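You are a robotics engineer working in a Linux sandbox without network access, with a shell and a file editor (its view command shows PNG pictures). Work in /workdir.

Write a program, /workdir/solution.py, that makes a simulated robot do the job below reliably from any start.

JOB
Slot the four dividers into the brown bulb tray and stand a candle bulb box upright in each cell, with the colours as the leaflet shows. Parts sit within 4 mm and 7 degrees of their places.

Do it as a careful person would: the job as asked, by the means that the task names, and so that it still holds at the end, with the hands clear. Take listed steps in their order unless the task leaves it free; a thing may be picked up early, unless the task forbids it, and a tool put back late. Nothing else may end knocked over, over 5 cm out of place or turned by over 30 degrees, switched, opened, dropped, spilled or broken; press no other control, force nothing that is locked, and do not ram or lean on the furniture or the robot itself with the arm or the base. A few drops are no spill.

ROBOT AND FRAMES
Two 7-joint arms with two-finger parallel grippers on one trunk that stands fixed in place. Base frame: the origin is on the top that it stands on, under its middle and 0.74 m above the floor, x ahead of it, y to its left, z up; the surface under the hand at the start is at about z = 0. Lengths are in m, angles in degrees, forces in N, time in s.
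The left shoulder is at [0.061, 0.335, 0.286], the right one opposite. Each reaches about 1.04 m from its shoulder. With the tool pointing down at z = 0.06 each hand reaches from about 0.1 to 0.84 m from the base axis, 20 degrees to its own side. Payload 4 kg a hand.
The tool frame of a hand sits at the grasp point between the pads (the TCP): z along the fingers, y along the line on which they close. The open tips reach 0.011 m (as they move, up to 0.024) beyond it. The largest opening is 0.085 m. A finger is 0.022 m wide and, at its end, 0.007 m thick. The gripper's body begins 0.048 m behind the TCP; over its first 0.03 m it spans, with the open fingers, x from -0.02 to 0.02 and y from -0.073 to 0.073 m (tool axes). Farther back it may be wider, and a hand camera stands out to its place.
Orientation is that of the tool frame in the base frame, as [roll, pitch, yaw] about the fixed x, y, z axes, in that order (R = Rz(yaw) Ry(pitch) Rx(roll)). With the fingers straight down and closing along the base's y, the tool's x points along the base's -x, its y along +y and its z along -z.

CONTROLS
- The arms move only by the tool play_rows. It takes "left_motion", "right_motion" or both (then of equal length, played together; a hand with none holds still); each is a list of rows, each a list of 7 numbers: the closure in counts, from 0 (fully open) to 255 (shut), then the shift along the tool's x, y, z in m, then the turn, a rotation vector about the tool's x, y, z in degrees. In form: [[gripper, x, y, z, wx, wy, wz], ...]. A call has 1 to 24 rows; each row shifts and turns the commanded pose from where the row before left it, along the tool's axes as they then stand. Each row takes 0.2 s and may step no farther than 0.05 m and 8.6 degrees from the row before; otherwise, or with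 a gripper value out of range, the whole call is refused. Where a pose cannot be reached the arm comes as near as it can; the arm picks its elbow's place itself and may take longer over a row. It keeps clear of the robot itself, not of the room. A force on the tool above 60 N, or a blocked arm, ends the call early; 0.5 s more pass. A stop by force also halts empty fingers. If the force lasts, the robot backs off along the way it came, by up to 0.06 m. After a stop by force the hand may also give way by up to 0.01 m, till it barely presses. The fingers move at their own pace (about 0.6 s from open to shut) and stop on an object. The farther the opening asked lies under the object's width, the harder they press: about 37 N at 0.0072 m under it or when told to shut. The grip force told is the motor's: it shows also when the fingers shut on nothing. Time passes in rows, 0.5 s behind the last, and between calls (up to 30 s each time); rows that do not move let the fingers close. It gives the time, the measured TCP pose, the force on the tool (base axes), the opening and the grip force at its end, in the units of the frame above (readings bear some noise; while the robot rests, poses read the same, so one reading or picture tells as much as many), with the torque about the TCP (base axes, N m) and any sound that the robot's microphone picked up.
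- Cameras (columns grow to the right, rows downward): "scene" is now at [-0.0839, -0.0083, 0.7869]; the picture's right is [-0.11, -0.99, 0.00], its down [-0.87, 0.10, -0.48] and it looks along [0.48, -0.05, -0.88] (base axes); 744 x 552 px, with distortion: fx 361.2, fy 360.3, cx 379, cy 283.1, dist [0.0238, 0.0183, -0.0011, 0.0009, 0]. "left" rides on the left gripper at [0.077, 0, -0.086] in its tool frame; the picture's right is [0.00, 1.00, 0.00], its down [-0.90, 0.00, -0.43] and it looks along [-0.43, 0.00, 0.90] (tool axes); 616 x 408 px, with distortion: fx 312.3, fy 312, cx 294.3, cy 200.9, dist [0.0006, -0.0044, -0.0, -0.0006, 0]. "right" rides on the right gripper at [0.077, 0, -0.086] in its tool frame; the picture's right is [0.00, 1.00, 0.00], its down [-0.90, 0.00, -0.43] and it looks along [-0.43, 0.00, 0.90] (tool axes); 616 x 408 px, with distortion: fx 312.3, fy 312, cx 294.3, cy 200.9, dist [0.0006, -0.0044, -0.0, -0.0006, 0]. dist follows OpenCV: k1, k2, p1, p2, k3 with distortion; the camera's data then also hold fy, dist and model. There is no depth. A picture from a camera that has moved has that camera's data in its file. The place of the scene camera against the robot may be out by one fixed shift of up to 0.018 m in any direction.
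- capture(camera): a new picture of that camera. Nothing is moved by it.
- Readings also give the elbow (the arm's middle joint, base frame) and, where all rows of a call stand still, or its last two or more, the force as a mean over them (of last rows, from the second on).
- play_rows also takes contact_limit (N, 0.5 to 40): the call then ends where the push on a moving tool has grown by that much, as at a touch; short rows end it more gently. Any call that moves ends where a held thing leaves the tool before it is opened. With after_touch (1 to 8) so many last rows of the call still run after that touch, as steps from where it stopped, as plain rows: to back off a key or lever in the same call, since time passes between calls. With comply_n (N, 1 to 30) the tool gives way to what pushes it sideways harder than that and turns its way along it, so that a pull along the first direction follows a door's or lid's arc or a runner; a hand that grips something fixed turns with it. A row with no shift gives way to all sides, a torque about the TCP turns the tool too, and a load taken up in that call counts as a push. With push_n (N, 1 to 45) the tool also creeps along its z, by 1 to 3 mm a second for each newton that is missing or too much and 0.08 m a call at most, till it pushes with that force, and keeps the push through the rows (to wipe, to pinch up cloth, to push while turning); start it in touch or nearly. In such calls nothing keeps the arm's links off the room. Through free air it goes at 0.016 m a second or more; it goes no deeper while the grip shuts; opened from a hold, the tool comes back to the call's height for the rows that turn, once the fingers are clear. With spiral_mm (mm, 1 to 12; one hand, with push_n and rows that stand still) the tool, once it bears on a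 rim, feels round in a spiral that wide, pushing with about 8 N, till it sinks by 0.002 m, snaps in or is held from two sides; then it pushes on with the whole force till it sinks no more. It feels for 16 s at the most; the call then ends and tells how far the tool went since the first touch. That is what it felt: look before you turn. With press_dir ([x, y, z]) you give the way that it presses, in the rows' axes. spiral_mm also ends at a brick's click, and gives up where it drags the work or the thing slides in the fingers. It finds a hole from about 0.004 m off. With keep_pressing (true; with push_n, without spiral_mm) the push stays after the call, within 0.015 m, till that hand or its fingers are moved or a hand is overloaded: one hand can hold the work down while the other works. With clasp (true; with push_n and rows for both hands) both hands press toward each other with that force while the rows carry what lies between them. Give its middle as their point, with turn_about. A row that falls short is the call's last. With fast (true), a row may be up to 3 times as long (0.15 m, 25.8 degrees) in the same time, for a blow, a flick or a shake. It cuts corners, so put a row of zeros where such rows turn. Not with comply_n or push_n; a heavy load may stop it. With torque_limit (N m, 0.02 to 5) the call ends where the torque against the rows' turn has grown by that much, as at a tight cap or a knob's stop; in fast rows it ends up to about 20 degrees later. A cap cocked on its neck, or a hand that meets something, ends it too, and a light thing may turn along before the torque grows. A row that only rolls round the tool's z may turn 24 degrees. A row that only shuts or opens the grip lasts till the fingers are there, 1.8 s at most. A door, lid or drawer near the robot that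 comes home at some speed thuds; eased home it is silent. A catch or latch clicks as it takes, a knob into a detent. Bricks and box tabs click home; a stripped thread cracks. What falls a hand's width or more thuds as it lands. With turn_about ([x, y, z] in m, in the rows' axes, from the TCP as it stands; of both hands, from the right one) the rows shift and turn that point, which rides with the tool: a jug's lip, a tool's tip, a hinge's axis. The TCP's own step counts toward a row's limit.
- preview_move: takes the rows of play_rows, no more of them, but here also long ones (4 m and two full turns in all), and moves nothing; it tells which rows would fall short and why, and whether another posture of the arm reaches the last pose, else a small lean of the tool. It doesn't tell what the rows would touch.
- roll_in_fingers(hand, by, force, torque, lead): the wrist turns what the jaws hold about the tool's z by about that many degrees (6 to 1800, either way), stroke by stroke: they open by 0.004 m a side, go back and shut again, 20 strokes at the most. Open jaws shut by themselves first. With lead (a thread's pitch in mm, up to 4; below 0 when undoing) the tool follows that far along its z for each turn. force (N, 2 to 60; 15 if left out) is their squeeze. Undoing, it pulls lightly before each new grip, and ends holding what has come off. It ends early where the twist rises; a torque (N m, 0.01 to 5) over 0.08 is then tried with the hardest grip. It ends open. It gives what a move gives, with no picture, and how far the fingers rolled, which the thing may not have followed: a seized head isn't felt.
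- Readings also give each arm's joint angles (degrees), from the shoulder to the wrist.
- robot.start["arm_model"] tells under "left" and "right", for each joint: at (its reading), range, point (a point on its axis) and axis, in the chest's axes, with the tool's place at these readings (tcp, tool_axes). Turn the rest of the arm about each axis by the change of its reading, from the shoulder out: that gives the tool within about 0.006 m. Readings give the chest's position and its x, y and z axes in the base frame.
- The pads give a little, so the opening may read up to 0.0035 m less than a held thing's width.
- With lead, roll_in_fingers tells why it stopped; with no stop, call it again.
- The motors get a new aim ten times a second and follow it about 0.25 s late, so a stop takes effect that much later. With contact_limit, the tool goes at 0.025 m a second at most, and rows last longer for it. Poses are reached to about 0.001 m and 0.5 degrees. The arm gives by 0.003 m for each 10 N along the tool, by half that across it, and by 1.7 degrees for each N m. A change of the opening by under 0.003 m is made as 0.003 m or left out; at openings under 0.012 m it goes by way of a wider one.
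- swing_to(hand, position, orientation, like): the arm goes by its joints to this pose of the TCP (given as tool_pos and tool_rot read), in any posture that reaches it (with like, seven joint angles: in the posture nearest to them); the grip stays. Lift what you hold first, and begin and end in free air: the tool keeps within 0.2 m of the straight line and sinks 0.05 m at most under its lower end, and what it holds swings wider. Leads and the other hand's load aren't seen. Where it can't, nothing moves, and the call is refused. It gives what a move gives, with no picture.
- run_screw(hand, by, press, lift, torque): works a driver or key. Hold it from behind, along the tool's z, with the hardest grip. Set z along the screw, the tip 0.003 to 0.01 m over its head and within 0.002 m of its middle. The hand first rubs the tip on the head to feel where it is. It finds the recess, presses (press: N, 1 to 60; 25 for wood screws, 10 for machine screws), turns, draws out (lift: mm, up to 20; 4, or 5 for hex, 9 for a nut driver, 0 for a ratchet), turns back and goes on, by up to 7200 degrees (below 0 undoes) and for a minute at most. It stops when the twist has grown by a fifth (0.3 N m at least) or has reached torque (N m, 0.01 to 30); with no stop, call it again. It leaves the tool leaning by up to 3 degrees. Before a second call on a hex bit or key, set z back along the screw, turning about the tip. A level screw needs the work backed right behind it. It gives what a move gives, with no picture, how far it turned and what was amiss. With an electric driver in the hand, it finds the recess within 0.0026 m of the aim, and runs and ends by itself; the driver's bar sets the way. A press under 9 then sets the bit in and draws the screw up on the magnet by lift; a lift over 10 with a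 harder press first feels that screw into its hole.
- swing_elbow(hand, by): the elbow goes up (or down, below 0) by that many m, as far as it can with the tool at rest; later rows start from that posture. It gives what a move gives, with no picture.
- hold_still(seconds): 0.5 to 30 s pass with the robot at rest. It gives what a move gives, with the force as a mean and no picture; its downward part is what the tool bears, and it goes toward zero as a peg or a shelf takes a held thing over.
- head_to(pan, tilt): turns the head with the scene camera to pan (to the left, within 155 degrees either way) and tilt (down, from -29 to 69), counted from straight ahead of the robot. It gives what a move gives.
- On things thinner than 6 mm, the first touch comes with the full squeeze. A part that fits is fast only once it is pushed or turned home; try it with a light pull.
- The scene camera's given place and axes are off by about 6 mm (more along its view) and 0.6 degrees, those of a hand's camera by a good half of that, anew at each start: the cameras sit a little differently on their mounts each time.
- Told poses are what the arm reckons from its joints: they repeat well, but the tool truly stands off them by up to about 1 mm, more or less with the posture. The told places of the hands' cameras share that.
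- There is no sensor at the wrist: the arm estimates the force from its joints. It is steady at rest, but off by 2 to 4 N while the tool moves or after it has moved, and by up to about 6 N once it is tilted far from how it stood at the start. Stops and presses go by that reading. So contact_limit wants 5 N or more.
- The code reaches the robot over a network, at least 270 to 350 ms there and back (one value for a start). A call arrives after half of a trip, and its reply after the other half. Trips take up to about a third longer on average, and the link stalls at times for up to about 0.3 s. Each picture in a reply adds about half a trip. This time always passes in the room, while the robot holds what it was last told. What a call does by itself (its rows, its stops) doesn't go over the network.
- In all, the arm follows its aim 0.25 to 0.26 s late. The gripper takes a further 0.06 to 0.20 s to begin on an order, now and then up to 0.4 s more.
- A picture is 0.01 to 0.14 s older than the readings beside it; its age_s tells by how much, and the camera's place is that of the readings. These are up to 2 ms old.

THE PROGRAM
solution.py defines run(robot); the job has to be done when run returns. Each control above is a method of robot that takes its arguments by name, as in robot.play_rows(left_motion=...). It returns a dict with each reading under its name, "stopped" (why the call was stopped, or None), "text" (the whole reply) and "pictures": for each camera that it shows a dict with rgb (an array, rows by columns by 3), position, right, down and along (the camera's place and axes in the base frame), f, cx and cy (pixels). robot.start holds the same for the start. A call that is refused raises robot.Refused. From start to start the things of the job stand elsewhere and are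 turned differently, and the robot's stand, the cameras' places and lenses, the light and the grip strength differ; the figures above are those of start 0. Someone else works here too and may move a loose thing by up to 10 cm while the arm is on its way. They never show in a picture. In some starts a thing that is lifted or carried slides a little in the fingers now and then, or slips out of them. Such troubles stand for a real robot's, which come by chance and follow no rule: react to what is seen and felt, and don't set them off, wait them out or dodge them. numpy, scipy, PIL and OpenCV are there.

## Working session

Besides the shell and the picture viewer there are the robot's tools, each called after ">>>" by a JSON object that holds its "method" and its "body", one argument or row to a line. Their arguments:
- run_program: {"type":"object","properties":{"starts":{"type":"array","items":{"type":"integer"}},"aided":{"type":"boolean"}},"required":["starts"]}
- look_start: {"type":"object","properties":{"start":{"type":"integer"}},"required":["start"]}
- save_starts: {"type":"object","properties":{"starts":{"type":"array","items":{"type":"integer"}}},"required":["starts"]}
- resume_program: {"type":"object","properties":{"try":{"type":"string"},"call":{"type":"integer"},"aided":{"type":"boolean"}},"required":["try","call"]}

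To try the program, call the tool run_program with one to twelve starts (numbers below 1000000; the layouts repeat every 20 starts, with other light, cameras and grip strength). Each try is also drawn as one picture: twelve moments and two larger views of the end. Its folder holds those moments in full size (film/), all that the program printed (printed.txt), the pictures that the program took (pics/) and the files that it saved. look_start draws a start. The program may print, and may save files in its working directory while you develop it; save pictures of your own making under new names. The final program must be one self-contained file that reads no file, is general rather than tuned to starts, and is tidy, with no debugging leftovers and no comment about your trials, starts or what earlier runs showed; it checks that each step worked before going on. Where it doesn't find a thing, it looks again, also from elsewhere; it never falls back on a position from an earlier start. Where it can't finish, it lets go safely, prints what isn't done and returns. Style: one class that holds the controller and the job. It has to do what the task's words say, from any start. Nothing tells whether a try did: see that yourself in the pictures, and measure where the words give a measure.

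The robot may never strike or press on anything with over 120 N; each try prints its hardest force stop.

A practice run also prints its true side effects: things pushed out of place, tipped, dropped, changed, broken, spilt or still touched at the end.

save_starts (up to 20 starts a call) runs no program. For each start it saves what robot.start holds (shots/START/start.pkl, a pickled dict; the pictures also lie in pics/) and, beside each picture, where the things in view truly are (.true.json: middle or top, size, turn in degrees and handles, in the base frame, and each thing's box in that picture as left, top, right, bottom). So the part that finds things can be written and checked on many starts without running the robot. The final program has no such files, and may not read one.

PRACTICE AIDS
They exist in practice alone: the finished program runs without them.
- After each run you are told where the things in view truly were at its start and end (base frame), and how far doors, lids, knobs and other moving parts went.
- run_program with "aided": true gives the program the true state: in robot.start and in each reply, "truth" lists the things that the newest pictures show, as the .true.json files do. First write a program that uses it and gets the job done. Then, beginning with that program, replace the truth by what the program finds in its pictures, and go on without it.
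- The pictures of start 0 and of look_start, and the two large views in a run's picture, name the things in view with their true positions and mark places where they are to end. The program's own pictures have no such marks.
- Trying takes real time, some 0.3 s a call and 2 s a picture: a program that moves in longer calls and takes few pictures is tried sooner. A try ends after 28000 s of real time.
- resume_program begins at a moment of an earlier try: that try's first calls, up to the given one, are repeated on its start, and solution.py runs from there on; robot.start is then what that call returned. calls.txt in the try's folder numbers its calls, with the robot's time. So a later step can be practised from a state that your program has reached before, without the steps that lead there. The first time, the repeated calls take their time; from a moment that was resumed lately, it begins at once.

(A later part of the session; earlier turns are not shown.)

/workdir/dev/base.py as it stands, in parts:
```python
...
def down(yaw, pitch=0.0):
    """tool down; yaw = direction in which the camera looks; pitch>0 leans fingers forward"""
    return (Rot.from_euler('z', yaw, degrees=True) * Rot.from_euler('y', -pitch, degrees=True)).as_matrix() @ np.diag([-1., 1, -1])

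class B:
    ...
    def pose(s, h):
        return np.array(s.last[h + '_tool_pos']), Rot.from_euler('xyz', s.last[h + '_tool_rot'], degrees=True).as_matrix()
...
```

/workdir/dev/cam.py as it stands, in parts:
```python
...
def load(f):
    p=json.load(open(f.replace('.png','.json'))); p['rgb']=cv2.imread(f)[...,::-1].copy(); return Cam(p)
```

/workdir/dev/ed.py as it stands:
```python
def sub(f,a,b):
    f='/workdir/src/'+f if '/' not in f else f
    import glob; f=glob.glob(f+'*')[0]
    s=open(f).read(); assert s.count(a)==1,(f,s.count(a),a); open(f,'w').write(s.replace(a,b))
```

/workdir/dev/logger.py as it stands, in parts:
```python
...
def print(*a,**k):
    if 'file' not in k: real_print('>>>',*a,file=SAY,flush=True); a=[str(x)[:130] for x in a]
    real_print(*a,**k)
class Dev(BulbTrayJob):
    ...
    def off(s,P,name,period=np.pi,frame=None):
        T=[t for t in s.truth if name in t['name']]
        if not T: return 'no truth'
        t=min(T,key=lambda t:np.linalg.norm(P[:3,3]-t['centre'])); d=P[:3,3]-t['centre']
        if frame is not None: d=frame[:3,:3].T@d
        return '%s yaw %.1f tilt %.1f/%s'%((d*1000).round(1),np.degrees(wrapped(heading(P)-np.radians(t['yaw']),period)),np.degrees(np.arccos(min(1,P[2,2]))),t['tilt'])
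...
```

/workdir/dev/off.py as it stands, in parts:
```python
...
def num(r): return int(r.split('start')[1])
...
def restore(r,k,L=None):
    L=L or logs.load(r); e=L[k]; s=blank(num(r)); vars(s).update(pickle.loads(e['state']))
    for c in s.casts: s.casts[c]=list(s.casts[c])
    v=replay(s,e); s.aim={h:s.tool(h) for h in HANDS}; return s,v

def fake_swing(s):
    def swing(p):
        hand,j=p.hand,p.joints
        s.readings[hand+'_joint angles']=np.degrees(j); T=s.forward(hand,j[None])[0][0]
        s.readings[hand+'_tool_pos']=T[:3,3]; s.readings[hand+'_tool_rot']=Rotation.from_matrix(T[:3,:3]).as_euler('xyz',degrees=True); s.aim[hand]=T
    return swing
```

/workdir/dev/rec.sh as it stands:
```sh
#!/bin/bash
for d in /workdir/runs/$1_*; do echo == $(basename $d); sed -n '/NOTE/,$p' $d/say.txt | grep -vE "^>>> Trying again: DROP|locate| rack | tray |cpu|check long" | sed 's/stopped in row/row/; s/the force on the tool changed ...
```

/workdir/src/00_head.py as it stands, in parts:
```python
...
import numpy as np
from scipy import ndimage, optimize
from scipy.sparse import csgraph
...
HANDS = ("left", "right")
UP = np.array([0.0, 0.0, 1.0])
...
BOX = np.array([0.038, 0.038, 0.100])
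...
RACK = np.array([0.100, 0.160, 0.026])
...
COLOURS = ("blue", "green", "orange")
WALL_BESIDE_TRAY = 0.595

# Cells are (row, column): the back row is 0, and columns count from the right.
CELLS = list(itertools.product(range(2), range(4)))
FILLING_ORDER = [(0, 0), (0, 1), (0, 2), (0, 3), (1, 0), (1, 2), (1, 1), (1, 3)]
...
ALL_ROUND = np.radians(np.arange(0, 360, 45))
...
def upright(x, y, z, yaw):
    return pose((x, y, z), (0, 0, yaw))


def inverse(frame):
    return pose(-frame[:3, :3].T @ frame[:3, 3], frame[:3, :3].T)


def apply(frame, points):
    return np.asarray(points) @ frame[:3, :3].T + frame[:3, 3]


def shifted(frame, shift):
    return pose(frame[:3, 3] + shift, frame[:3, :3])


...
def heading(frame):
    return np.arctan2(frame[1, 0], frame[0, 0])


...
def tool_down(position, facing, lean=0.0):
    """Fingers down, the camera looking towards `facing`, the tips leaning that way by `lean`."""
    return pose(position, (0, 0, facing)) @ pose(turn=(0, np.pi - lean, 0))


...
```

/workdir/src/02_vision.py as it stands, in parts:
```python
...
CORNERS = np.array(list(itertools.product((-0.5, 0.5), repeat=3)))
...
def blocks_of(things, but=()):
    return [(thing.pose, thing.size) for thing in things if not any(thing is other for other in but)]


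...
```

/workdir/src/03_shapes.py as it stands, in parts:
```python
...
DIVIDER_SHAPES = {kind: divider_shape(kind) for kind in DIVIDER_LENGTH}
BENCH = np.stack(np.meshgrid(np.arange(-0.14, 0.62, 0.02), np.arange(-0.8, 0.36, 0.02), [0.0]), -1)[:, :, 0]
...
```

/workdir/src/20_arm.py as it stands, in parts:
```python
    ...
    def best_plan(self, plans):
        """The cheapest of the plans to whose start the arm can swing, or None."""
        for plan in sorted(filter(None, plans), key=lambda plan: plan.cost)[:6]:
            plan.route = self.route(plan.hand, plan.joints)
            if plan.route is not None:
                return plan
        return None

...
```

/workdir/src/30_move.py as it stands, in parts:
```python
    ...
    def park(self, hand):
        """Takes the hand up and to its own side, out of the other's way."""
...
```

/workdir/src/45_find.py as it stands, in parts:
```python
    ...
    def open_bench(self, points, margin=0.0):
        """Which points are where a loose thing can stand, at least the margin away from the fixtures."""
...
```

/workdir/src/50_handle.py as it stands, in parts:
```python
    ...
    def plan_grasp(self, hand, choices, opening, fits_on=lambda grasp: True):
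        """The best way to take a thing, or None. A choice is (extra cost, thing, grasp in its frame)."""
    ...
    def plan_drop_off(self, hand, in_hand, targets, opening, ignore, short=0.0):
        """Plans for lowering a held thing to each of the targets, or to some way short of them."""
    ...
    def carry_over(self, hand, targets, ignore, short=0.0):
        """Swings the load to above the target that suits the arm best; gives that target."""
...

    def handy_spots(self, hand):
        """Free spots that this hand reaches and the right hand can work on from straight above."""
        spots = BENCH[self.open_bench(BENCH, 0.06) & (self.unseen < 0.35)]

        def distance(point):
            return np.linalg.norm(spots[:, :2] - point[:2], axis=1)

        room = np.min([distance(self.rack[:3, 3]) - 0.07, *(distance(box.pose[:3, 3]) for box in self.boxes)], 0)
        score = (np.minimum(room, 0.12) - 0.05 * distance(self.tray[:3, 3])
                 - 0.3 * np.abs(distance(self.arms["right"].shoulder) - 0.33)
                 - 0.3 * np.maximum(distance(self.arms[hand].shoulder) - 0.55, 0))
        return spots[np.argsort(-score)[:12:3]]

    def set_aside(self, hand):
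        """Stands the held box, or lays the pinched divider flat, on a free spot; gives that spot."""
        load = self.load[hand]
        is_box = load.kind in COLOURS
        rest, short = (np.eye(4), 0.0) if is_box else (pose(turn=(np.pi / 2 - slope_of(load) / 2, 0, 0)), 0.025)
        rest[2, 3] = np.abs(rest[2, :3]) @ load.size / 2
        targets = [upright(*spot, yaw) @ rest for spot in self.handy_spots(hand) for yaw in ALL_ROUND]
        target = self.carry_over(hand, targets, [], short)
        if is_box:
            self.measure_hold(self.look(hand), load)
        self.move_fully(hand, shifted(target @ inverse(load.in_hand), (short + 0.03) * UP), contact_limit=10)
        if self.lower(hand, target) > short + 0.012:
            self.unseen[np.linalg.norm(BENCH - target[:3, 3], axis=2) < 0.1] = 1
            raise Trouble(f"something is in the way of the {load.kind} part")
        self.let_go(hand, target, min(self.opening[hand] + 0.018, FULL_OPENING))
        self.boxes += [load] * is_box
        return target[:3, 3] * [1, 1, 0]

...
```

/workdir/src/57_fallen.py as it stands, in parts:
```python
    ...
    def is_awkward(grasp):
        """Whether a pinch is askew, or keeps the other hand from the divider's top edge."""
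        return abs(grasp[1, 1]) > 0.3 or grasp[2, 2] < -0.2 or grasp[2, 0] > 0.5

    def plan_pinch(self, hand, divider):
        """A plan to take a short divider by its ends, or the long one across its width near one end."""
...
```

>>> {"method": "run_program", "body": {
  "starts": [64,65,66,67],
  "aided": true
}}

```text
start 64: the program ran to its end; ended at 663 s after 276 calls; force stops 0; side effects: none; picture: runs/022_start64/film.png
truly, at the start (base frame, m): long divider middle [0.283, 0.263, 0.039], turned -87.0 degrees; short divider middle [0.163, 0.256, 0.039], turned -87.0 degrees; short divider middle [0.203, 0.259, 0.039], turned -87.0 degrees; short divider middle [0.243, 0.261, 0.039], turned -87.0 degrees; blue candle bulb box middle [0.304, -0.226, 0.05], turned -99.0 degrees; blue candle bulb box middle [0.233, -0.032, 0.05], turned -33.0 degrees; orange candle bulb box middle [0.22, -0.174, 0.05], turned 173.0 degrees; orange candle bulb box middle [0.508, -0.235, 0.05], turned -34.0 degrees; blue candle bulb box middle [0.375, -0.286, 0.05], turned 132.0 degrees; blue candle bulb box middle [0.398, -0.367, 0.05], turned -144.0 degrees; green candle bulb box middle [0.442, -0.056, 0.05], turned -84.0 degrees; brown bulb tray middle [0.34, -0.005, 0.04], turned -90.0 degrees; grip shell middle [0.465, 0.474, 0.009], turned 0.0 degrees; black thumb nut middle [0.357, 0.481, 0.008], turned -90.0 degrees; divider rack middle [0.223, 0.26, 0.013], turned -87.0 degrees; blue tape roll middle [0.262, 0.485, 0.024], turned -90.0 degrees
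truly, at the end (base frame, m): long divider middle [0.34, -0.006, 0.042], turned -90.0 degrees; short divider middle [0.126, 0.253, 0.017], turned -86.0 degrees; short divider middle [0.34, 0.038, 0.042], turned 0.0 degrees; short divider middle [0.34, -0.005, 0.042], turned 180.0 degrees; green candle bulb box middle [0.13, -0.423, 0.05], turned 112.0 degrees; blue candle bulb box middle [0.304, -0.226, 0.05], turned -99.0 degrees; blue candle bulb box middle [0.233, -0.032, 0.05], turned -33.0 degrees; orange candle bulb box middle [0.22, -0.174, 0.05], turned 173.0 degrees; orange candle bulb box middle [0.508, -0.235, 0.05], turned -34.0 degrees; blue candle bulb box middle [0.375, -0.286, 0.05], turned 132.0 degrees; blue candle bulb box middle [0.398, -0.367, 0.05], turned -144.0 degrees; green candle bulb box middle [0.442, -0.056, 0.05], turned -84.0 degrees; blue tape roll middle [0.262, 0.485, 0.024], turned -90.0 degrees; black thumb nut middle [0.357, 0.481, 0.008], turned -90.0 degrees; divider rack middle [0.222, 0.26, 0.013], turned -86.0 degrees; grip shell middle [0.465, 0.474, 0.009], turned 0.0 degrees
Trying again: DROPPED
Trying again: DROPPED
Trying again: no short divider can be taken
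Trying again: no short divider can be taken
Trying again: no short divider can be taken
Trying again: no short divider can be taken
Stopped: no short divider can be taken. Not done: right divider, box 1 of the back row, box 2 of the back row, box 3 of the back r
cpu 34 pictures 79 clock 662.9

start 65: the program ran to its end; ended at 508 s after 213 calls; force stops 0; side effects: none; picture: runs/022_start65/film.png
truly, at the start (base frame, m): long divider middle [0.278, 0.146, 0.039], turned -72.0 degrees; short divider middle [0.164, 0.109, 0.039], turned -72.0 degrees; short divider middle [0.202, 0.122, 0.039], turned -72.0 degrees; short divider middle [0.24, 0.134, 0.039], turned -72.0 degrees; green candle bulb box middle [0.146, -0.116, 0.05], turned -93.0 degrees; blue candle bulb box middle [0.289, -0.299, 0.05], turned 113.0 degrees; blue candle bulb box middle [0.189, -0.19, 0.05], turned 36.0 degrees; orange candle bulb box middle [0.232, -0.037, 0.05], turned 5.0 degrees; orange candle bulb box middle [0.44, -0.417, 0.05], turned 24.0 degrees; blue candle bulb box middle [0.426, -0.207, 0.05], turned -66.0 degrees; blue candle bulb box middle [0.291, -0.213, 0.05], turned -54.0 degrees; bulb tray leaflet middle [0.608, -0.092, 0.133], turned -87.0 degrees; brown bulb tray middle [0.34, -0.055, 0.04], turned -90.0 degrees; divider rack middle [0.221, 0.128, 0.013], turned -72.0 degrees; grip shell middle [0.465, 0.424, 0.009], turned 0.0 degrees
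truly, at the end (base frame, m): long divider middle [0.34, -0.054, 0.042], turned -90.0 degrees; short divider middle [0.34, -0.098, 0.042], turned 0.0 degrees; short divider middle [0.34, -0.011, 0.042], turned 0.0 degrees; short divider middle [0.34, -0.054, 0.042], turned 0.0 degrees; green candle bulb box middle [0.146, -0.116, 0.05], turned -93.0 degrees; blue candle bulb box middle [0.289, -0.299, 0.05], turned 113.0 degrees; blue candle bulb box middle [0.189, -0.19, 0.05], turned 36.0 degrees; orange candle bulb box middle [0.232, -0.037, 0.05], turned 5.0 degrees; orange candle bulb box middle [0.44, -0.417, 0.05], turned 24.0 degrees; blue candle bulb box middle [0.426, -0.207, 0.05], turned -66.0 degrees; blue candle bulb box middle [0.291, -0.213, 0.05], turned -54.0 degrees; green candle bulb box middle [0.132, -0.434, 0.05], turned -53.0 degrees; blue tape roll middle [0.262, 0.435, 0.024], turned -90.0 degrees; black thumb nut middle [0.357, 0.431, 0.008], turned -90.0 degrees; black thumb nut middle [0.357, 0.498, 0.008], turned -90.0 degrees; grip shell middle [0.465, 0.424, 0.009], turned 0.0 degrees
Trying again: DROPPED
Trying again: DROPPED
Done: the dividers and the boxes are in the tray.
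cpu 27 pictures 58 clock 507.1

start 66: the program ran to its end; ended at 489 s after 208 calls; force stops 0; side effects: none; picture: runs/022_start66/film.png
truly, at the start (base frame, m): long divider middle [0.362, 0.216, 0.039], turned -58.0 degrees; short divider middle [0.26, 0.153, 0.039], turned -58.0 degrees; short divider middle [0.294, 0.174, 0.039], turned -58.0 degrees; short divider middle [0.328, 0.195, 0.039], turned -58.0 degrees; green candle bulb box middle [0.307, -0.329, 0.05], turned 2.0 degrees; blue candle bulb box middle [0.503, -0.266, 0.05], turned 35.0 degrees; blue candle bulb box middle [0.183, -0.39, 0.05], turned 4.0 degrees; orange candle bulb box middle [0.388, -0.202, 0.05], turned -10.0 degrees; orange candle bulb box middle [0.294, -0.498, 0.05], turned -59.0 degrees; blue candle bulb box middle [0.511, -0.344, 0.05], turned 58.0 degrees; blue candle bulb box middle [0.185, -0.115, 0.05], turned -66.0 degrees; green candle bulb box middle [0.187, 0.013, 0.05], turned 173.0 degrees; bulb tray leaflet middle [0.608, -0.011, 0.133], turned -91.0 degrees; brown bulb tray middle [0.34, -0.055, 0.04], turned -90.0 degrees; divider rack middle [0.311, 0.185, 0.013], turned -58.0 degrees
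truly, at the end (base frame, m): long divider middle [0.339, -0.056, 0.042], turned -90.0 degrees; short divider middle [0.34, -0.101, 0.042], turned 180.0 degrees; short divider middle [0.339, -0.012, 0.042], turned 0.0 degrees; short divider middle [0.339, -0.056, 0.042], turned 0.0 degrees; green candle bulb box middle [0.307, -0.329, 0.05], turned 2.0 degrees; blue candle bulb box middle [0.503, -0.266, 0.05], turned 35.0 degrees; blue candle bulb box middle [0.183, -0.39, 0.05], turned 4.0 degrees; orange candle bulb box middle [0.388, -0.202, 0.05], turned -10.0 degrees; orange candle bulb box middle [0.294, -0.498, 0.05], turned -59.0 degrees; blue candle bulb box middle [0.511, -0.344, 0.05], turned 58.0 degrees; blue candle bulb box middle [0.185, -0.115, 0.05], turned -66.0 degrees; green candle bulb box middle [0.187, 0.013, 0.05], turned 173.0 degrees; blue tape roll middle [0.262, 0.435, 0.024], turned -90.0 degrees; black thumb nut middle [0.357, 0.431, 0.008], turned -90.0 degrees; black thumb nut middle [0.357, 0.498, 0.008], turned -90.0 degrees; grip shell middle [0.465, 0.424, 0.009], turned 0.0 degrees
Trying again: DROPPED
Trying again: DROPPED
Done: the dividers and the boxes are in the tray.
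cpu 27 pictures 58 clock 488.6

start 67: the program ran to its end; ended at 560 s after 216 calls; force stops 0; side effects: divider long on the floor; picture: runs/022_start67/film.png
truly, at the start (base frame, m): long divider middle [0.381, 0.182, 0.039], turned -68.0 degrees; short divider middle [0.27, 0.136, 0.039], turned -68.0 degrees; short divider middle [0.307, 0.151, 0.039], turned -68.0 degrees; short divider middle [0.344, 0.167, 0.039], turned -68.0 degrees; green candle bulb box middle [0.42, -0.291, 0.05], turned 36.0 degrees; blue candle bulb box middle [0.25, -0.274, 0.05], turned -15.0 degrees; blue candle bulb box middle [0.172, -0.077, 0.05], turned 85.0 degrees; orange candle bulb box middle [0.458, -0.053, 0.05], turned 111.0 degrees; orange candle bulb box middle [0.412, -0.401, 0.05], turned -167.0 degrees; blue candle bulb box middle [0.341, -0.32, 0.05], turned -55.0 degrees; blue candle bulb box middle [0.391, -0.52, 0.05], turned 6.0 degrees; divider rack middle [0.325, 0.159, 0.013], turned -68.0 degrees; bulb tray leaflet middle [0.608, -0.069, 0.133], turned -88.0 degrees; brown bulb tray middle [0.34, -0.105, 0.04], turned -90.0 degrees; grip shell middle [0.465, 0.374, 0.009], turned 0.0 degrees; black thumb nut middle [0.357, 0.381, 0.008], turned -90.0 degrees
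truly, at the end (base frame, m): long divider middle [-0.178, -0.113, -0.738], turned -27.0 degrees; short divider middle [0.27, 0.136, 0.039], turned -68.0 degrees; short divider middle [0.307, 0.151, 0.039], turned -68.0 degrees; short divider middle [0.344, 0.167, 0.039], turned -68.0 degrees; green candle bulb box middle [0.42, -0.291, 0.05], turned 36.0 degrees; blue candle bulb box middle [0.25, -0.274, 0.05], turned -15.0 degrees; blue candle bulb box middle [0.172, -0.077, 0.05], turned 85.0 degrees; orange candle bulb box middle [0.458, -0.053, 0.05], turned 111.0 degrees; orange candle bulb box middle [0.412, -0.401, 0.05], turned -167.0 degrees; blue candle bulb box middle [0.341, -0.32, 0.05], turned -55.0 degrees; blue candle bulb box middle [0.391, -0.52, 0.05], turned 6.0 degrees; green candle bulb box middle [0.117, -0.442, 0.05], turned 34.0 degrees; blue tape roll middle [0.262, 0.385, 0.024], turned -90.0 degrees; black thumb nut middle [0.357, 0.381, 0.008], turned -90.0 degrees; black thumb nut middle [0.357, 0.448, 0.008], turned -90.0 degrees; tape hub middle [0.258, 0.505, 0.02], turned -90.0 degrees
Trying again: DROPPED
Trying again: no fallen divider is to be seen
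Trying again: no long divider can be taken
Trying again: no long divider can be taken
Trying again: no long divider can be taken
Stopped: no long divider can be taken. Not done: long divider, middle divider, left divider, right divider, box 1 of the back row,
cpu 51 pictures 54 clock 560.1
```

```bash
cd /workdir; dev/rec.sh 022 26
```

```text
== 022_start64
 144.6 NOTE drop long [([0.002, 0.109, 0.002], 90)]
 171.6   inspect long 0.52 [-0.1  0.4 -0.9] yaw 0.3 tilt 89.5/90
 191.9    stop row 12 (left hand): [0.34 0.19 0.02] [0.4, -2.9, 2.5]
 194.2    pinch 0.0580 0.058 18.8 tip z -0.0007
 196.4  pick left long [0.33 0.27] lean 90 gap 0.005 [-0.7 -0.3  0.5] yaw 0.2 tilt 90.5/90 F 18.3 # 27
 226.7  pick right long [0.35 0.17] lean 0 gap 0.042 [ 0.8 -1.2 -0. ] yaw -0.5 tilt 45.6/44 F 19.8 # 28
 297.4  pick left short [0.24 0.26] lean 15 gap 0.014 [-0.4 -0.4  0.1] yaw -0.1 tilt 0.0/0 F 20.7 # 36
 326.9  pick left short [0.2  0.26] lean 25 gap 0.013 [-0.5 -0.6  0.2] yaw -0.1 tilt 0.0/0 F 21.2 # 39
 353.7  pick left short [0.16 0.26] lean 25 gap 0.022 [-0.  -0.6  0. ] yaw -0.1 tilt 0.0/0 F 20.1 # 42
 358.8 NOTE drop short [([0.001, -0.096, 0.017], 57)]
 411.4   inspect short 0.46 [0.4 0.1 0.7] yaw -0.1 tilt 57.3/57
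>>> Trying again: no short divider can be taken
 471.8   inspect short 0.46 [ 0.7 -0.   0.7] yaw -0.2 tilt 57.3/57
>>> Trying again: no short divider can be taken
 531.8   inspect short 0.46 [0.4 0.9 0.2] yaw 0.1 tilt 57.3/57
>>> Trying again: no short divider can be taken
 591.9   inspect short 0.45 [0.4 0.5 0.3] yaw -0.2 tilt 57.4/57
>>> Trying again: no short divider can be taken
 652.3   inspect short 0.45 [0.4 0.2 0.9] yaw -0.1 tilt 57.3/57
>>> Stopped: no short divider can be taken. Not done: right divider, box 1 of the back row, box 2 of the back row, box 3 of the ba
== 022_start65
 154.4 NOTE drop long [([-0.0, 0.109, 0.002], 90)]
 180.0   inspect long 0.56 [-0.1  0.3 -0.4] yaw -0.4 tilt 89.5/90
 202.0    stop row 12 (left hand): [0.3  0.23 0.02] [-1.5, -0.8, 2.1]
 204.5    pinch 0.0580 0.058 19.7 tip z -0.0008
 206.7  pick left long [0.32 0.16] lean 89 gap 0.003 [-0.2 -0.6  0.6] yaw -0.5 tilt 90.1/90 F 19.2 # 27
 238.0  pick right long [0.35 0.17] lean 0 gap 0.045 [-0.7 -2.7  0.6] yaw -2.2 tilt 47.3/45 F 35.9 # 28
 309.6  pick left short [0.24 0.13] lean 0 gap 0.013 [ 1.1 -0.9  0. ] yaw 0.1 tilt 0.0/0 F 36.8 # 36
 339.7  pick left short [0.2  0.12] lean 0 gap 0.013 [ 0.5 -0.9  0. ] yaw 0.1 tilt 0.0/0 F 36.2 # 39
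 368.8  pick left short [0.16 0.11] lean 0 gap 0.020 [ 0.1 -0.3  0. ] yaw 0.1 tilt 0.0/0 F 36.4 # 42
 374.0 NOTE drop short [([0.0, -0.114, 0.002], 90)]
 421.4   inspect short 0.6 [-0.1  0.2  1.5] yaw 0.2 tilt 91.1/90
 438.9    stop row 13 (left hand): [0.11 0.09 0.01] [0.3, -0.1, 3.7]
 441.6    pinch 0.0820 0.082 19.7 tip z 0.0010
 443.9  pick left short [0.11 0.09] lean 81 gap 0.001 [-0.2 -0.5 -0.9] yaw 0.2 tilt 90.9/90 F 19.1 # 52
 467.7  pick right short [0.35 0.17] lean 0 gap 0.016 [-0.1 -0.6 -0.1] yaw -0.0 tilt 39.4/40 F 36.2 # 53
 499.8    check middle divider [1.3 0.9] [-0.8 -0.4 -0. ] yaw 89.8 tilt 0.0/0
 499.8    check left divider [1.3 0.7] [-0.6  0.6 -0. ] yaw -0.2 tilt 0.0/0
 499.8    check right divider [1.1 1.1] [-1.  -0.4 -0. ] yaw -0.2 tilt 0.0/0
>>> Done: the dividers and the boxes are in the tray.
== 022_start66
 150.8 NOTE drop long [([-0.0, 0.109, 0.002], 90)]
 173.3   inspect long 0.6 [-0.6  0.  -0.2] yaw 0.3 tilt 90.3/90
 193.7    stop row 14 (left hand): [0.44 0.18 0.02] [1.2, 2.1, 4.9]
 196.3    pinch 0.0580 0.0581 18.2 tip z -0.0008
 198.2  pick left long [0.4  0.24] lean 90 gap 0.006 [ 0.2  0.8 -0.2] yaw 0.2 tilt 90.3/90 F 17.6 # 27
 227.6  pick right long [0.35 0.17] lean 0 gap 0.041 [-0.3 -0.6  0.3] yaw -0.4 tilt 46.0/45 F 19.0 # 28
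 298.7  pick left short [0.33 0.2 ] lean 0 gap 0.014 [-0.4 -0.4 -0. ] yaw 0.5 tilt 0.0/0 F 18.7 # 36
 328.6  pick left short [0.29 0.17] lean 0 gap 0.013 [ 0.2 -0.5 -0. ] yaw 0.4 tilt 0.0/0 F 18.3 # 39
 357.8  pick left short [0.26 0.15] lean 0 gap 0.020 [ 0.4 -0.5  0. ] yaw 0.4 tilt 0.0/0 F 18.4 # 42
 363.0 NOTE drop short [([-0.001, -0.096, 0.017], 56)]
 403.6   inspect short 0.59 [ 0.9 -0.5  0.8] yaw 0.4 tilt 57.1/56
 424.3    pinch 0.0820 0.0821 18.0 tip z 0.0108
 426.5  pick left short [0.23 0.13] lean 81 gap 0.009 [-0.3 -0.4 -1.2] yaw 0.3 tilt 57.0/56 F 17.6 # 52
 450.5  pick right short [0.35 0.17] lean 0 gap 0.012 [ 0.1 -0.2  0.3] yaw 0.8 tilt 40.0/40 F 18.5 # 53
 481.6    check middle divider [0.5 0.4] [0.1 0.3 0. ] yaw -89.9 tilt 0.0/0
 481.6    check left divider [ 0.6 -0.1] [0.  0.3 0. ] yaw 0.1 tilt 0.0/0
 481.6    check right divider [0.2 0.3] [-0.8  1.3  0. ] yaw 0.1 tilt 0.0/0
>>> Done: the dividers and the boxes are in the tray.
== 022_start67
 150.6 NOTE drop long [([0.0, 0.096, 0.018], 55)]
 184.5   inspect long 0.6 [-1.4  0.3 -0.9] yaw 0.1 tilt 55.3/55
 205.1    stop row 13 (left hand): [0.44 0.13 0.02] [0.8, -0.2, 1.9]
 222.2    pinch 0.0494 0.0029 37.4 tip z 0.0015
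 224.6  pick left long [0.41 0.2 ] lean 55 gap 0.004 [-0.9  0.9 -0.1] yaw 0.1 tilt 55.4/55 F 36.5 # 27
 249.5 HEARD ['heard: thud']
 269.3   inspect no fallen divider is to be seen [-0.12 -0.04  0.  ] # 29
>>> Trying again: no fallen divider is to be seen
 336.7   inspect no fallen divider is to be seen [-0.15 -0.05  0.  ] # 35
>>> Trying again: no long divider can be taken
 406.9   inspect no fallen divider is to be seen [-0.15 -0.05  0.  ] # 41
>>> Trying again: no long divider can be taken
 473.9   inspect no fallen divider is to be seen [-0.15 -0.05  0.  ] # 47
>>> Trying again: no long divider can be taken
 541.2   inspect no fallen divider is to be seen [-0.15 -0.05  0.  ] # 53
>>> Stopped: no long divider can be taken. Not done: long divider, middle divider, left divider, right divider, box 1 of the back 
```

```bash
cd /workdir; cat > /tmp/e6.py <<'EOF'
exec(open('/workdir/dev/ed.py').read())
s=open('/workdir/src/50_handle.py').read()
a=s.index('    def handy_spots'); b=s.index('    def set_aside')
s=s[:a]+'''    def free_targets(self, hand, next_hand, rest, size):
        """Resting poses with room all round, within reach of this hand and handy for the next one."""
        around_tray = np.abs(apply(inverse(self.tray), BENCH)[..., :2] - WORK_AREA[0]) < WORK_AREA[1]
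        free = self.open_bench(BENCH) & (self.unseen < 0.35) & around_tray.all(2)
        for frame, block in [*blocks_of(self.boxes), (self.rack, RACK)]:
            free &= (np.abs(apply(inverse(frame), BENCH))[..., :2] > block[:2] / 2 + 0.01).any(2)
        targets = np.array([shifted(turned, spot) for turned in (upright(0, 0, 0, yaw) @ rest for yaw in ALL_ROUND)
                            for spot in BENCH[free]]).reshape(-1, 4, 4)
        outline = np.vstack([CORNERS * size, CORNERS * size * [0.3, 1, 1]])
        points = outline @ targets[:, :2, :3].swapaxes(1, 2) + targets[:, None, :2, 3]
        room = spatial.KDTree(BENCH[~free, :2]).query(points)[0].min(1)

        def distance(point):
            return np.linalg.norm(targets[:, :2, 3] - point[:2], axis=1)

        score = (np.minimum(room, 0.08) - 0.05 * distance(self.tray[:3, 3])
                 - 0.2 * np.abs(distance(self.arms[next_hand].shoulder) - 0.33)
                 - 0.3 * np.maximum(distance(self.arms[hand].shoulder) - 0.55, 0))
        return [targets[index] for index in np.argsort(-score) if room[index] > 0.035][:120:3]

'''+s[b:]
open('/workdir/src/50_handle.py','w').write(s)
sub('50','''        targets = [upright(*spot, yaw) @ rest for spot in self.handy_spots(hand) for yaw in ALL_ROUND]
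''','''        targets = self.free_targets(hand, "right" if is_box else hand, rest, load.size)
''')
sub('00','from scipy import ndimage, optimize','from scipy import ndimage, optimize, spatial')
sub('00','''WALL_BESIDE_TRAY = 0.595
''','''WALL_BESIDE_TRAY = 0.595
# The middle and the half size, in the tray's frame, of the part of the bench on which things are set down.
WORK_AREA = ((-0.05, -0.09), (0.27, 0.48))
''')
EOF
python3 /tmp/e6.py; cat > dev/f1.py <<'EOF'
exec(open('/workdir/dev/off.py').read())
import os,time
R={}
for d in sorted(glob.glob('/workdir/runs/01[1-4]*')+glob.glob('/workdir/runs/02[0-2]*')):
    if os.path.exists(d+'/log.pkl'): R[num(os.path.basename(d))%20]=os.path.basename(d)
for lay in eval(sys.argv[1]):
    if lay not in R: print(lay,'none'); continue
    r=R[lay]; L=logs.load(r); k=[k for k,e in enumerate(L) if e['tag'].startswith('pick_up')][0]
    s,v=restore(r,k,L); s.swing=fake_swing(s); s.grip=lambda h,o:s.opening.__setitem__(h,o); s.dividers=[]; o=[]
    for name,hand,nxt,rest,size,ih,op,short in (
        ('box','right','right',pose(BOX[2]/2*UP),BOX,inverse(tool_down((0,0,0.034),0,0.5)@pose((0,0,-0.0118))),0.038,0),
        ('long','left','left',pose(0.009*UP,(np.pi/2-0.3,0,0)),DIVIDER_SHAPES['long'].size,inverse(pose((0.073,0,0),(0.6,0,0))@pose(turn=[(0, 1, 0), (0, 0, -1), (-1, 0, 0)])@upright(0,0,0,np.pi/2)@pose(-0.008*UP)),0.01,0.025),
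        ('short','left','left',pose(0.002*UP,(np.pi/2,0,0)),DIVIDER_SHAPES['short'].size,inverse(pose(turn=[(0, 1, 0), (0, 0, -1), (-1, 0, 0)])@pose(-0.013*UP)),0.082,0.025)):
        for h in HANDS: s.opening[h]=0.02; s.park(h)
        t=time.time(); T=s.free_targets(hand,nxt,rest,size); s.opening[hand]=op
        p=s.best_plan(s.plan_drop_off(hand,ih,T,op,[],short)); res='X'
        if p:
            res=str(p.target[:2,3].round(2))
            if name=='box':
                b=Record(kind='blue',pose=p.target,size=BOX); s.boxes.append(b)
                q=s.plan_grasp('right',[(0,b,tool_down((0,0,0.034),f)@pose((0,0,-0.0118))) for f in ALL_ROUND[::2]],0.056); s.boxes.pop()
            else:
                f=Record(kind=name,size=size,pose=upright(*p.target[:2,3],0.0015,heading(p.target))@pose(turn=(np.pi/2,0,0))); q=s.plan_pinch('left',f)
            res+=' ->%s'%(q and '%.0f%s'%(q.gap*1000,'A' if name!='box' and s.is_awkward(q.grasp) else ''))
        o.append('%s %d %s %.1fs'%(name,len(T),res,time.time()-t))
    print(lay,s.tray[:2,3].round(2),*o,sep=' | ',flush=True)
EOF
python3 dev/f1.py 'range(10)' > /tmp/a.txt 2>&1 & python3 dev/f1.py 'range(10,20)' > /tmp/b.txt 2>&1; wait; cat /tmp/a.txt /tmp/b.txt
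```

```text
0 | [ 0.34 -0.  ] | box 40 [0.18 0.08] ->63 1.1s | long 5 X 0.1s | short 40 [0.18 0.08] ->4 1.0s
1 | [0.29 0.05] | box 40 [ 0.42 -0.44] ->25 0.8s | long 13 [0.12 0.16] ->4 0.4s | short 40 [0.12 0.04] ->5 0.5s
2 | [ 0.29 -0.11] | box 40 [ 0.16 -0.02] ->60 0.9s | long 0 X 0.0s | short 40 [ 0.14 -0.04] ->4 0.5s
3 | [ 0.34 -0.11] | box 40 [ 0.16 -0.1 ] ->66 0.8s | long 22 [ 0.16 -0.06] ->4 0.9s | short 40 [ 0.16 -0.08] ->4 1.1s
4 | [ 0.34 -0.  ] | box 40 [0.18 0.1 ] ->65 0.9s | long 12 [0.12 0.04] ->5 0.5s | short 40 [0.4 0.2] ->4 1.1s
5 | [ 0.34 -0.06] | box 40 [ 0.34 -0.48] ->67 0.8s | long 10 [0.42 0.26] ->4 0.8s | short 40 [0.44 0.22] ->4 1.2s
6 | [ 0.34 -0.05] | box 40 [ 0.4 -0.5] ->51 1.0s | long 1 X 0.1s | short 40 X 0.2s
7 | [ 0.34 -0.1 ] | box 40 [0.18 0.04] ->49 0.9s | long 7 X 0.1s | short 40 [0.16 0.06] ->4 0.9s
8 | [0.34 0.1 ] | box 40 [ 0.38 -0.34] ->55 1.0s | long 40 [ 0.38 -0.26] ->4 0.7s | short 40 [0.16 0.04] ->4 1.0s
9 | [ 0.24 -0.06] | box 40 [0.02 0.16] ->27 0.8s | long 0 X 0.1s | short 38 [0.4  0.26] ->5 0.5s
10 | [0.34 0.09] | box 40 [0.18 0.16] ->42 1.0s | long 0 X 0.0s | short 40 X 0.2s
11 | [ 0.34 -0.  ] | box 40 [ 0.28 -0.18] ->41 0.7s | long 0 X 0.1s | short 34 [ 0.22 -0.2 ] ->4 0.4s
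12 | [0.24 0.05] | box 40 [ 0.38 -0.4 ] ->55 0.8s | long 5 X 0.1s | short 40 [ 0.04 -0.14] ->4 0.5s
13 | [ 0.34 -0.21] | box 40 [ 0.16 -0.1 ] ->66 0.7s | long 8 [0.42 0.06] ->4 0.7s | short 40 [0.42 0.1 ] ->4 1.1s
14 | [ 0.34 -0.  ] | box 40 [ 0.38 -0.42] ->74 0.9s | long 27 X 0.1s | short 40 [0.46 0.26] ->4 1.0s
15 | [ 0.34 -0.05] | box 40 [ 0.12 -0.1 ] ->40 0.8s | long 35 [0.24 0.2 ] ->4 0.8s | short 40 [ 0.14 -0.12] ->4 0.6s
16 | [ 0.34 -0.01] | box 40 [ 0.16 -0.12] ->69 0.9s | long 1 X 0.1s | short 40 [ 0.12 -0.1 ] ->5 0.7s
17 | [ 0.34 -0.11] | box 40 [ 0.18 -0.02] ->49 1.0s | long 33 [0.2 0.1] ->4 1.0s | short 40 [0.16 0.06] ->4 1.0s
18 | [ 0.34 -0.01] | box 40 [0.18 0.12] ->66 0.9s | long 4 [0.16 0.12] ->5 0.6s | short 40 [0.14 0.08] ->4 0.7s
19 | [ 0.34 -0.  ] | box 40 [ 0.34 -0.38] ->74 0.8s | long 40 X 0.1s | short 40 [0.42 0.26] ->4 0.8s
```

```bash
cd /workdir; cat > /tmp/e7.py <<'EOF'
exec(open('/workdir/dev/ed.py').read())
sub('50','''    def free_targets(self, hand, next_hand, rest, size):
        """Resting poses with room all round, within reach of this hand and handy for the next one."""''',
'''    def free_targets(self, next_hand, rest, size):
        """Resting poses on the bench with room all round, the handiest for the next hand first."""''')
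sub('50','np.vstack([CORNERS * size, CORNERS * size * [0.3, 1, 1]])','np.vstack([CORNERS * size * [share, 1, 1] for share in (1, 0.6, 0.2)])')
sub('50','''                 - 0.2 * np.abs(distance(self.arms[next_hand].shoulder) - 0.33)
                 - 0.3 * np.maximum(distance(self.arms[hand].shoulder) - 0.55, 0))
        return [targets[index] for index in np.argsort(-score) if room[index] > 0.035][:120:3]
''','''                 - 0.2 * np.abs(distance(self.arms[next_hand].shoulder) - 0.33))
        return [targets[index] for index in np.argsort(-score) if room[index] > 0.018]
''')
sub('50','''        targets = self.free_targets(hand, "right" if is_box else hand, rest, load.size)
        target = self.carry_over(hand, targets, [], short)
''','''        reachable = (target for target in self.free_targets("right" if is_box else hand, rest, load.size)[:1500]
                     if self.plan_drop_off(hand, load.in_hand, [target], self.opening[hand], [], short))
        target = self.carry_over(hand, list(itertools.islice(reachable, 20)), [], short)
''')
EOF
python3 /tmp/e7.py; sed -i "s/T=s.free_targets(hand,nxt,rest,size); s.opening\[hand\]=op/s.opening[hand]=op; T=list(itertools.islice((x for x in s.free_targets(nxt,rest,size)[:1500] if s.plan_drop_off(hand,ih,[x],op,[],short)),20))/" dev/f1.py
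python3 dev/f1.py 'range(10)' > /tmp/a.txt 2>&1 & python3 dev/f1.py 'range(10,20)' > /tmp/b.txt 2>&1; wait; cat /tmp/a.txt /tmp/b.txt
```

```text
0 | [ 0.34 -0.  ] | box 20 [0.18 0.08] ->63 1.3s | long 20 [0.16 0.08] ->4 1.7s | short 20 [0.16 0.08] ->4 1.2s
1 | [0.29 0.05] | box 20 [ 0.4  -0.44] ->25 1.3s | long 20 [0.14 0.04] ->5 1.5s | short 20 [0.14 0.06] ->4 1.4s
2 | [ 0.29 -0.11] | box 20 [ 0.14 -0.04] ->42 1.4s | long 17 [0.12 0.08] ->5 1.3s | short 20 [0.14 0.  ] ->4 1.3s
3 | [ 0.34 -0.11] | box 20 [ 0.18 -0.04] ->49 1.5s | long 20 [0.14 0.02] ->4 1.4s | short 20 [ 0.16 -0.04] ->4 1.2s
4 | [ 0.34 -0.  ] | box 20 [0.14 0.06] ->49 1.4s | long 20 [0.36 0.16] ->0 1.5s | short 20 [0.4  0.24] ->4 1.2s
5 | [ 0.34 -0.06] | box 20 [ 0.36 -0.52] ->49 1.4s | long 20 [0.44 0.24] ->4 1.6s | short 20 [0.42 0.2 ] ->4 1.2s
6 | [ 0.34 -0.05] | box 20 [ 0.42 -0.5 ] ->51 1.4s | long 20 [0.14 0.16] ->4 1.6s | short 20 [0.46 0.26] ->4 2.0s
7 | [ 0.34 -0.1 ] | box 20 [0.16 0.06] ->58 1.4s | long 20 [0.12 0.12] ->4 1.6s | short 20 [0.16 0.06] ->4 1.2s
8 | [0.34 0.1 ] | box 20 [ 0.38 -0.26] ->74 1.3s | long 20 [0.2  0.06] ->4 1.4s | short 20 [0.16 0.06] ->4 1.2s
9 | [ 0.24 -0.06] | box 20 [0.02 0.14] ->33 1.4s | long 6 [0.36 0.18] ->5 0.9s | short 20 [0.4  0.26] ->5 1.1s
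10 | [0.34 0.09] | box 20 [0.18 0.16] ->42 1.3s | long 20 [0.4  0.32] ->4 1.5s | short 20 [0.4 0.3] ->4 1.5s
11 | [ 0.34 -0.  ] | box 20 [ 0.22 -0.2 ] ->None 1.4s | long 14 [0.44 0.32] ->4 1.5s | short 20 [0.36 0.16] ->4 1.2s
12 | [0.24 0.05] | box 20 [ 0.38 -0.36] ->67 1.5s | long 20 [0.1 0. ] ->4 1.9s | short 20 [0.12 0.06] ->4 1.7s
13 | [ 0.34 -0.21] | box 20 [ 0.16 -0.08] ->51 1.4s | long 20 [0.42 0.06] ->4 1.6s | short 20 [ 0.14 -0.08] ->4 1.3s
14 | [ 0.34 -0.  ] | box 20 [ 0.38 -0.38] ->74 1.4s | long 20 [0.38 0.24] ->4 1.5s | short 20 [0.42 0.22] ->4 1.2s
15 | [ 0.34 -0.05] | box 20 [ 0.16 -0.12] ->55 1.4s | long 20 [0.2  0.16] ->5 1.4s | short 20 [ 0.12 -0.1 ] ->4 1.9s
16 | [ 0.34 -0.01] | box 20 [ 0.12 -0.1 ] ->45 1.3s | long 20 [0.12 0.02] ->4 1.6s | short 20 [ 0.12 -0.1 ] ->5 1.4s
17 | [ 0.34 -0.11] | box 20 [ 0.16 -0.02] ->58 1.3s | long 20 [0.18 0.06] ->4 1.6s | short 20 [0.16 0.06] ->4 1.2s
18 | [ 0.34 -0.01] | box 20 [0.18 0.1 ] ->66 1.4s | long 20 [0.22 0.12] ->5 1.4s | short 20 [0.18 0.08] ->4 1.4s
19 | [ 0.34 -0.  ] | box 20 [ 0.36 -0.44] ->65 1.5s | long 20 [0.38 0.24] ->4 1.6s | short 20 [0.4  0.24] ->4 1.2s
```

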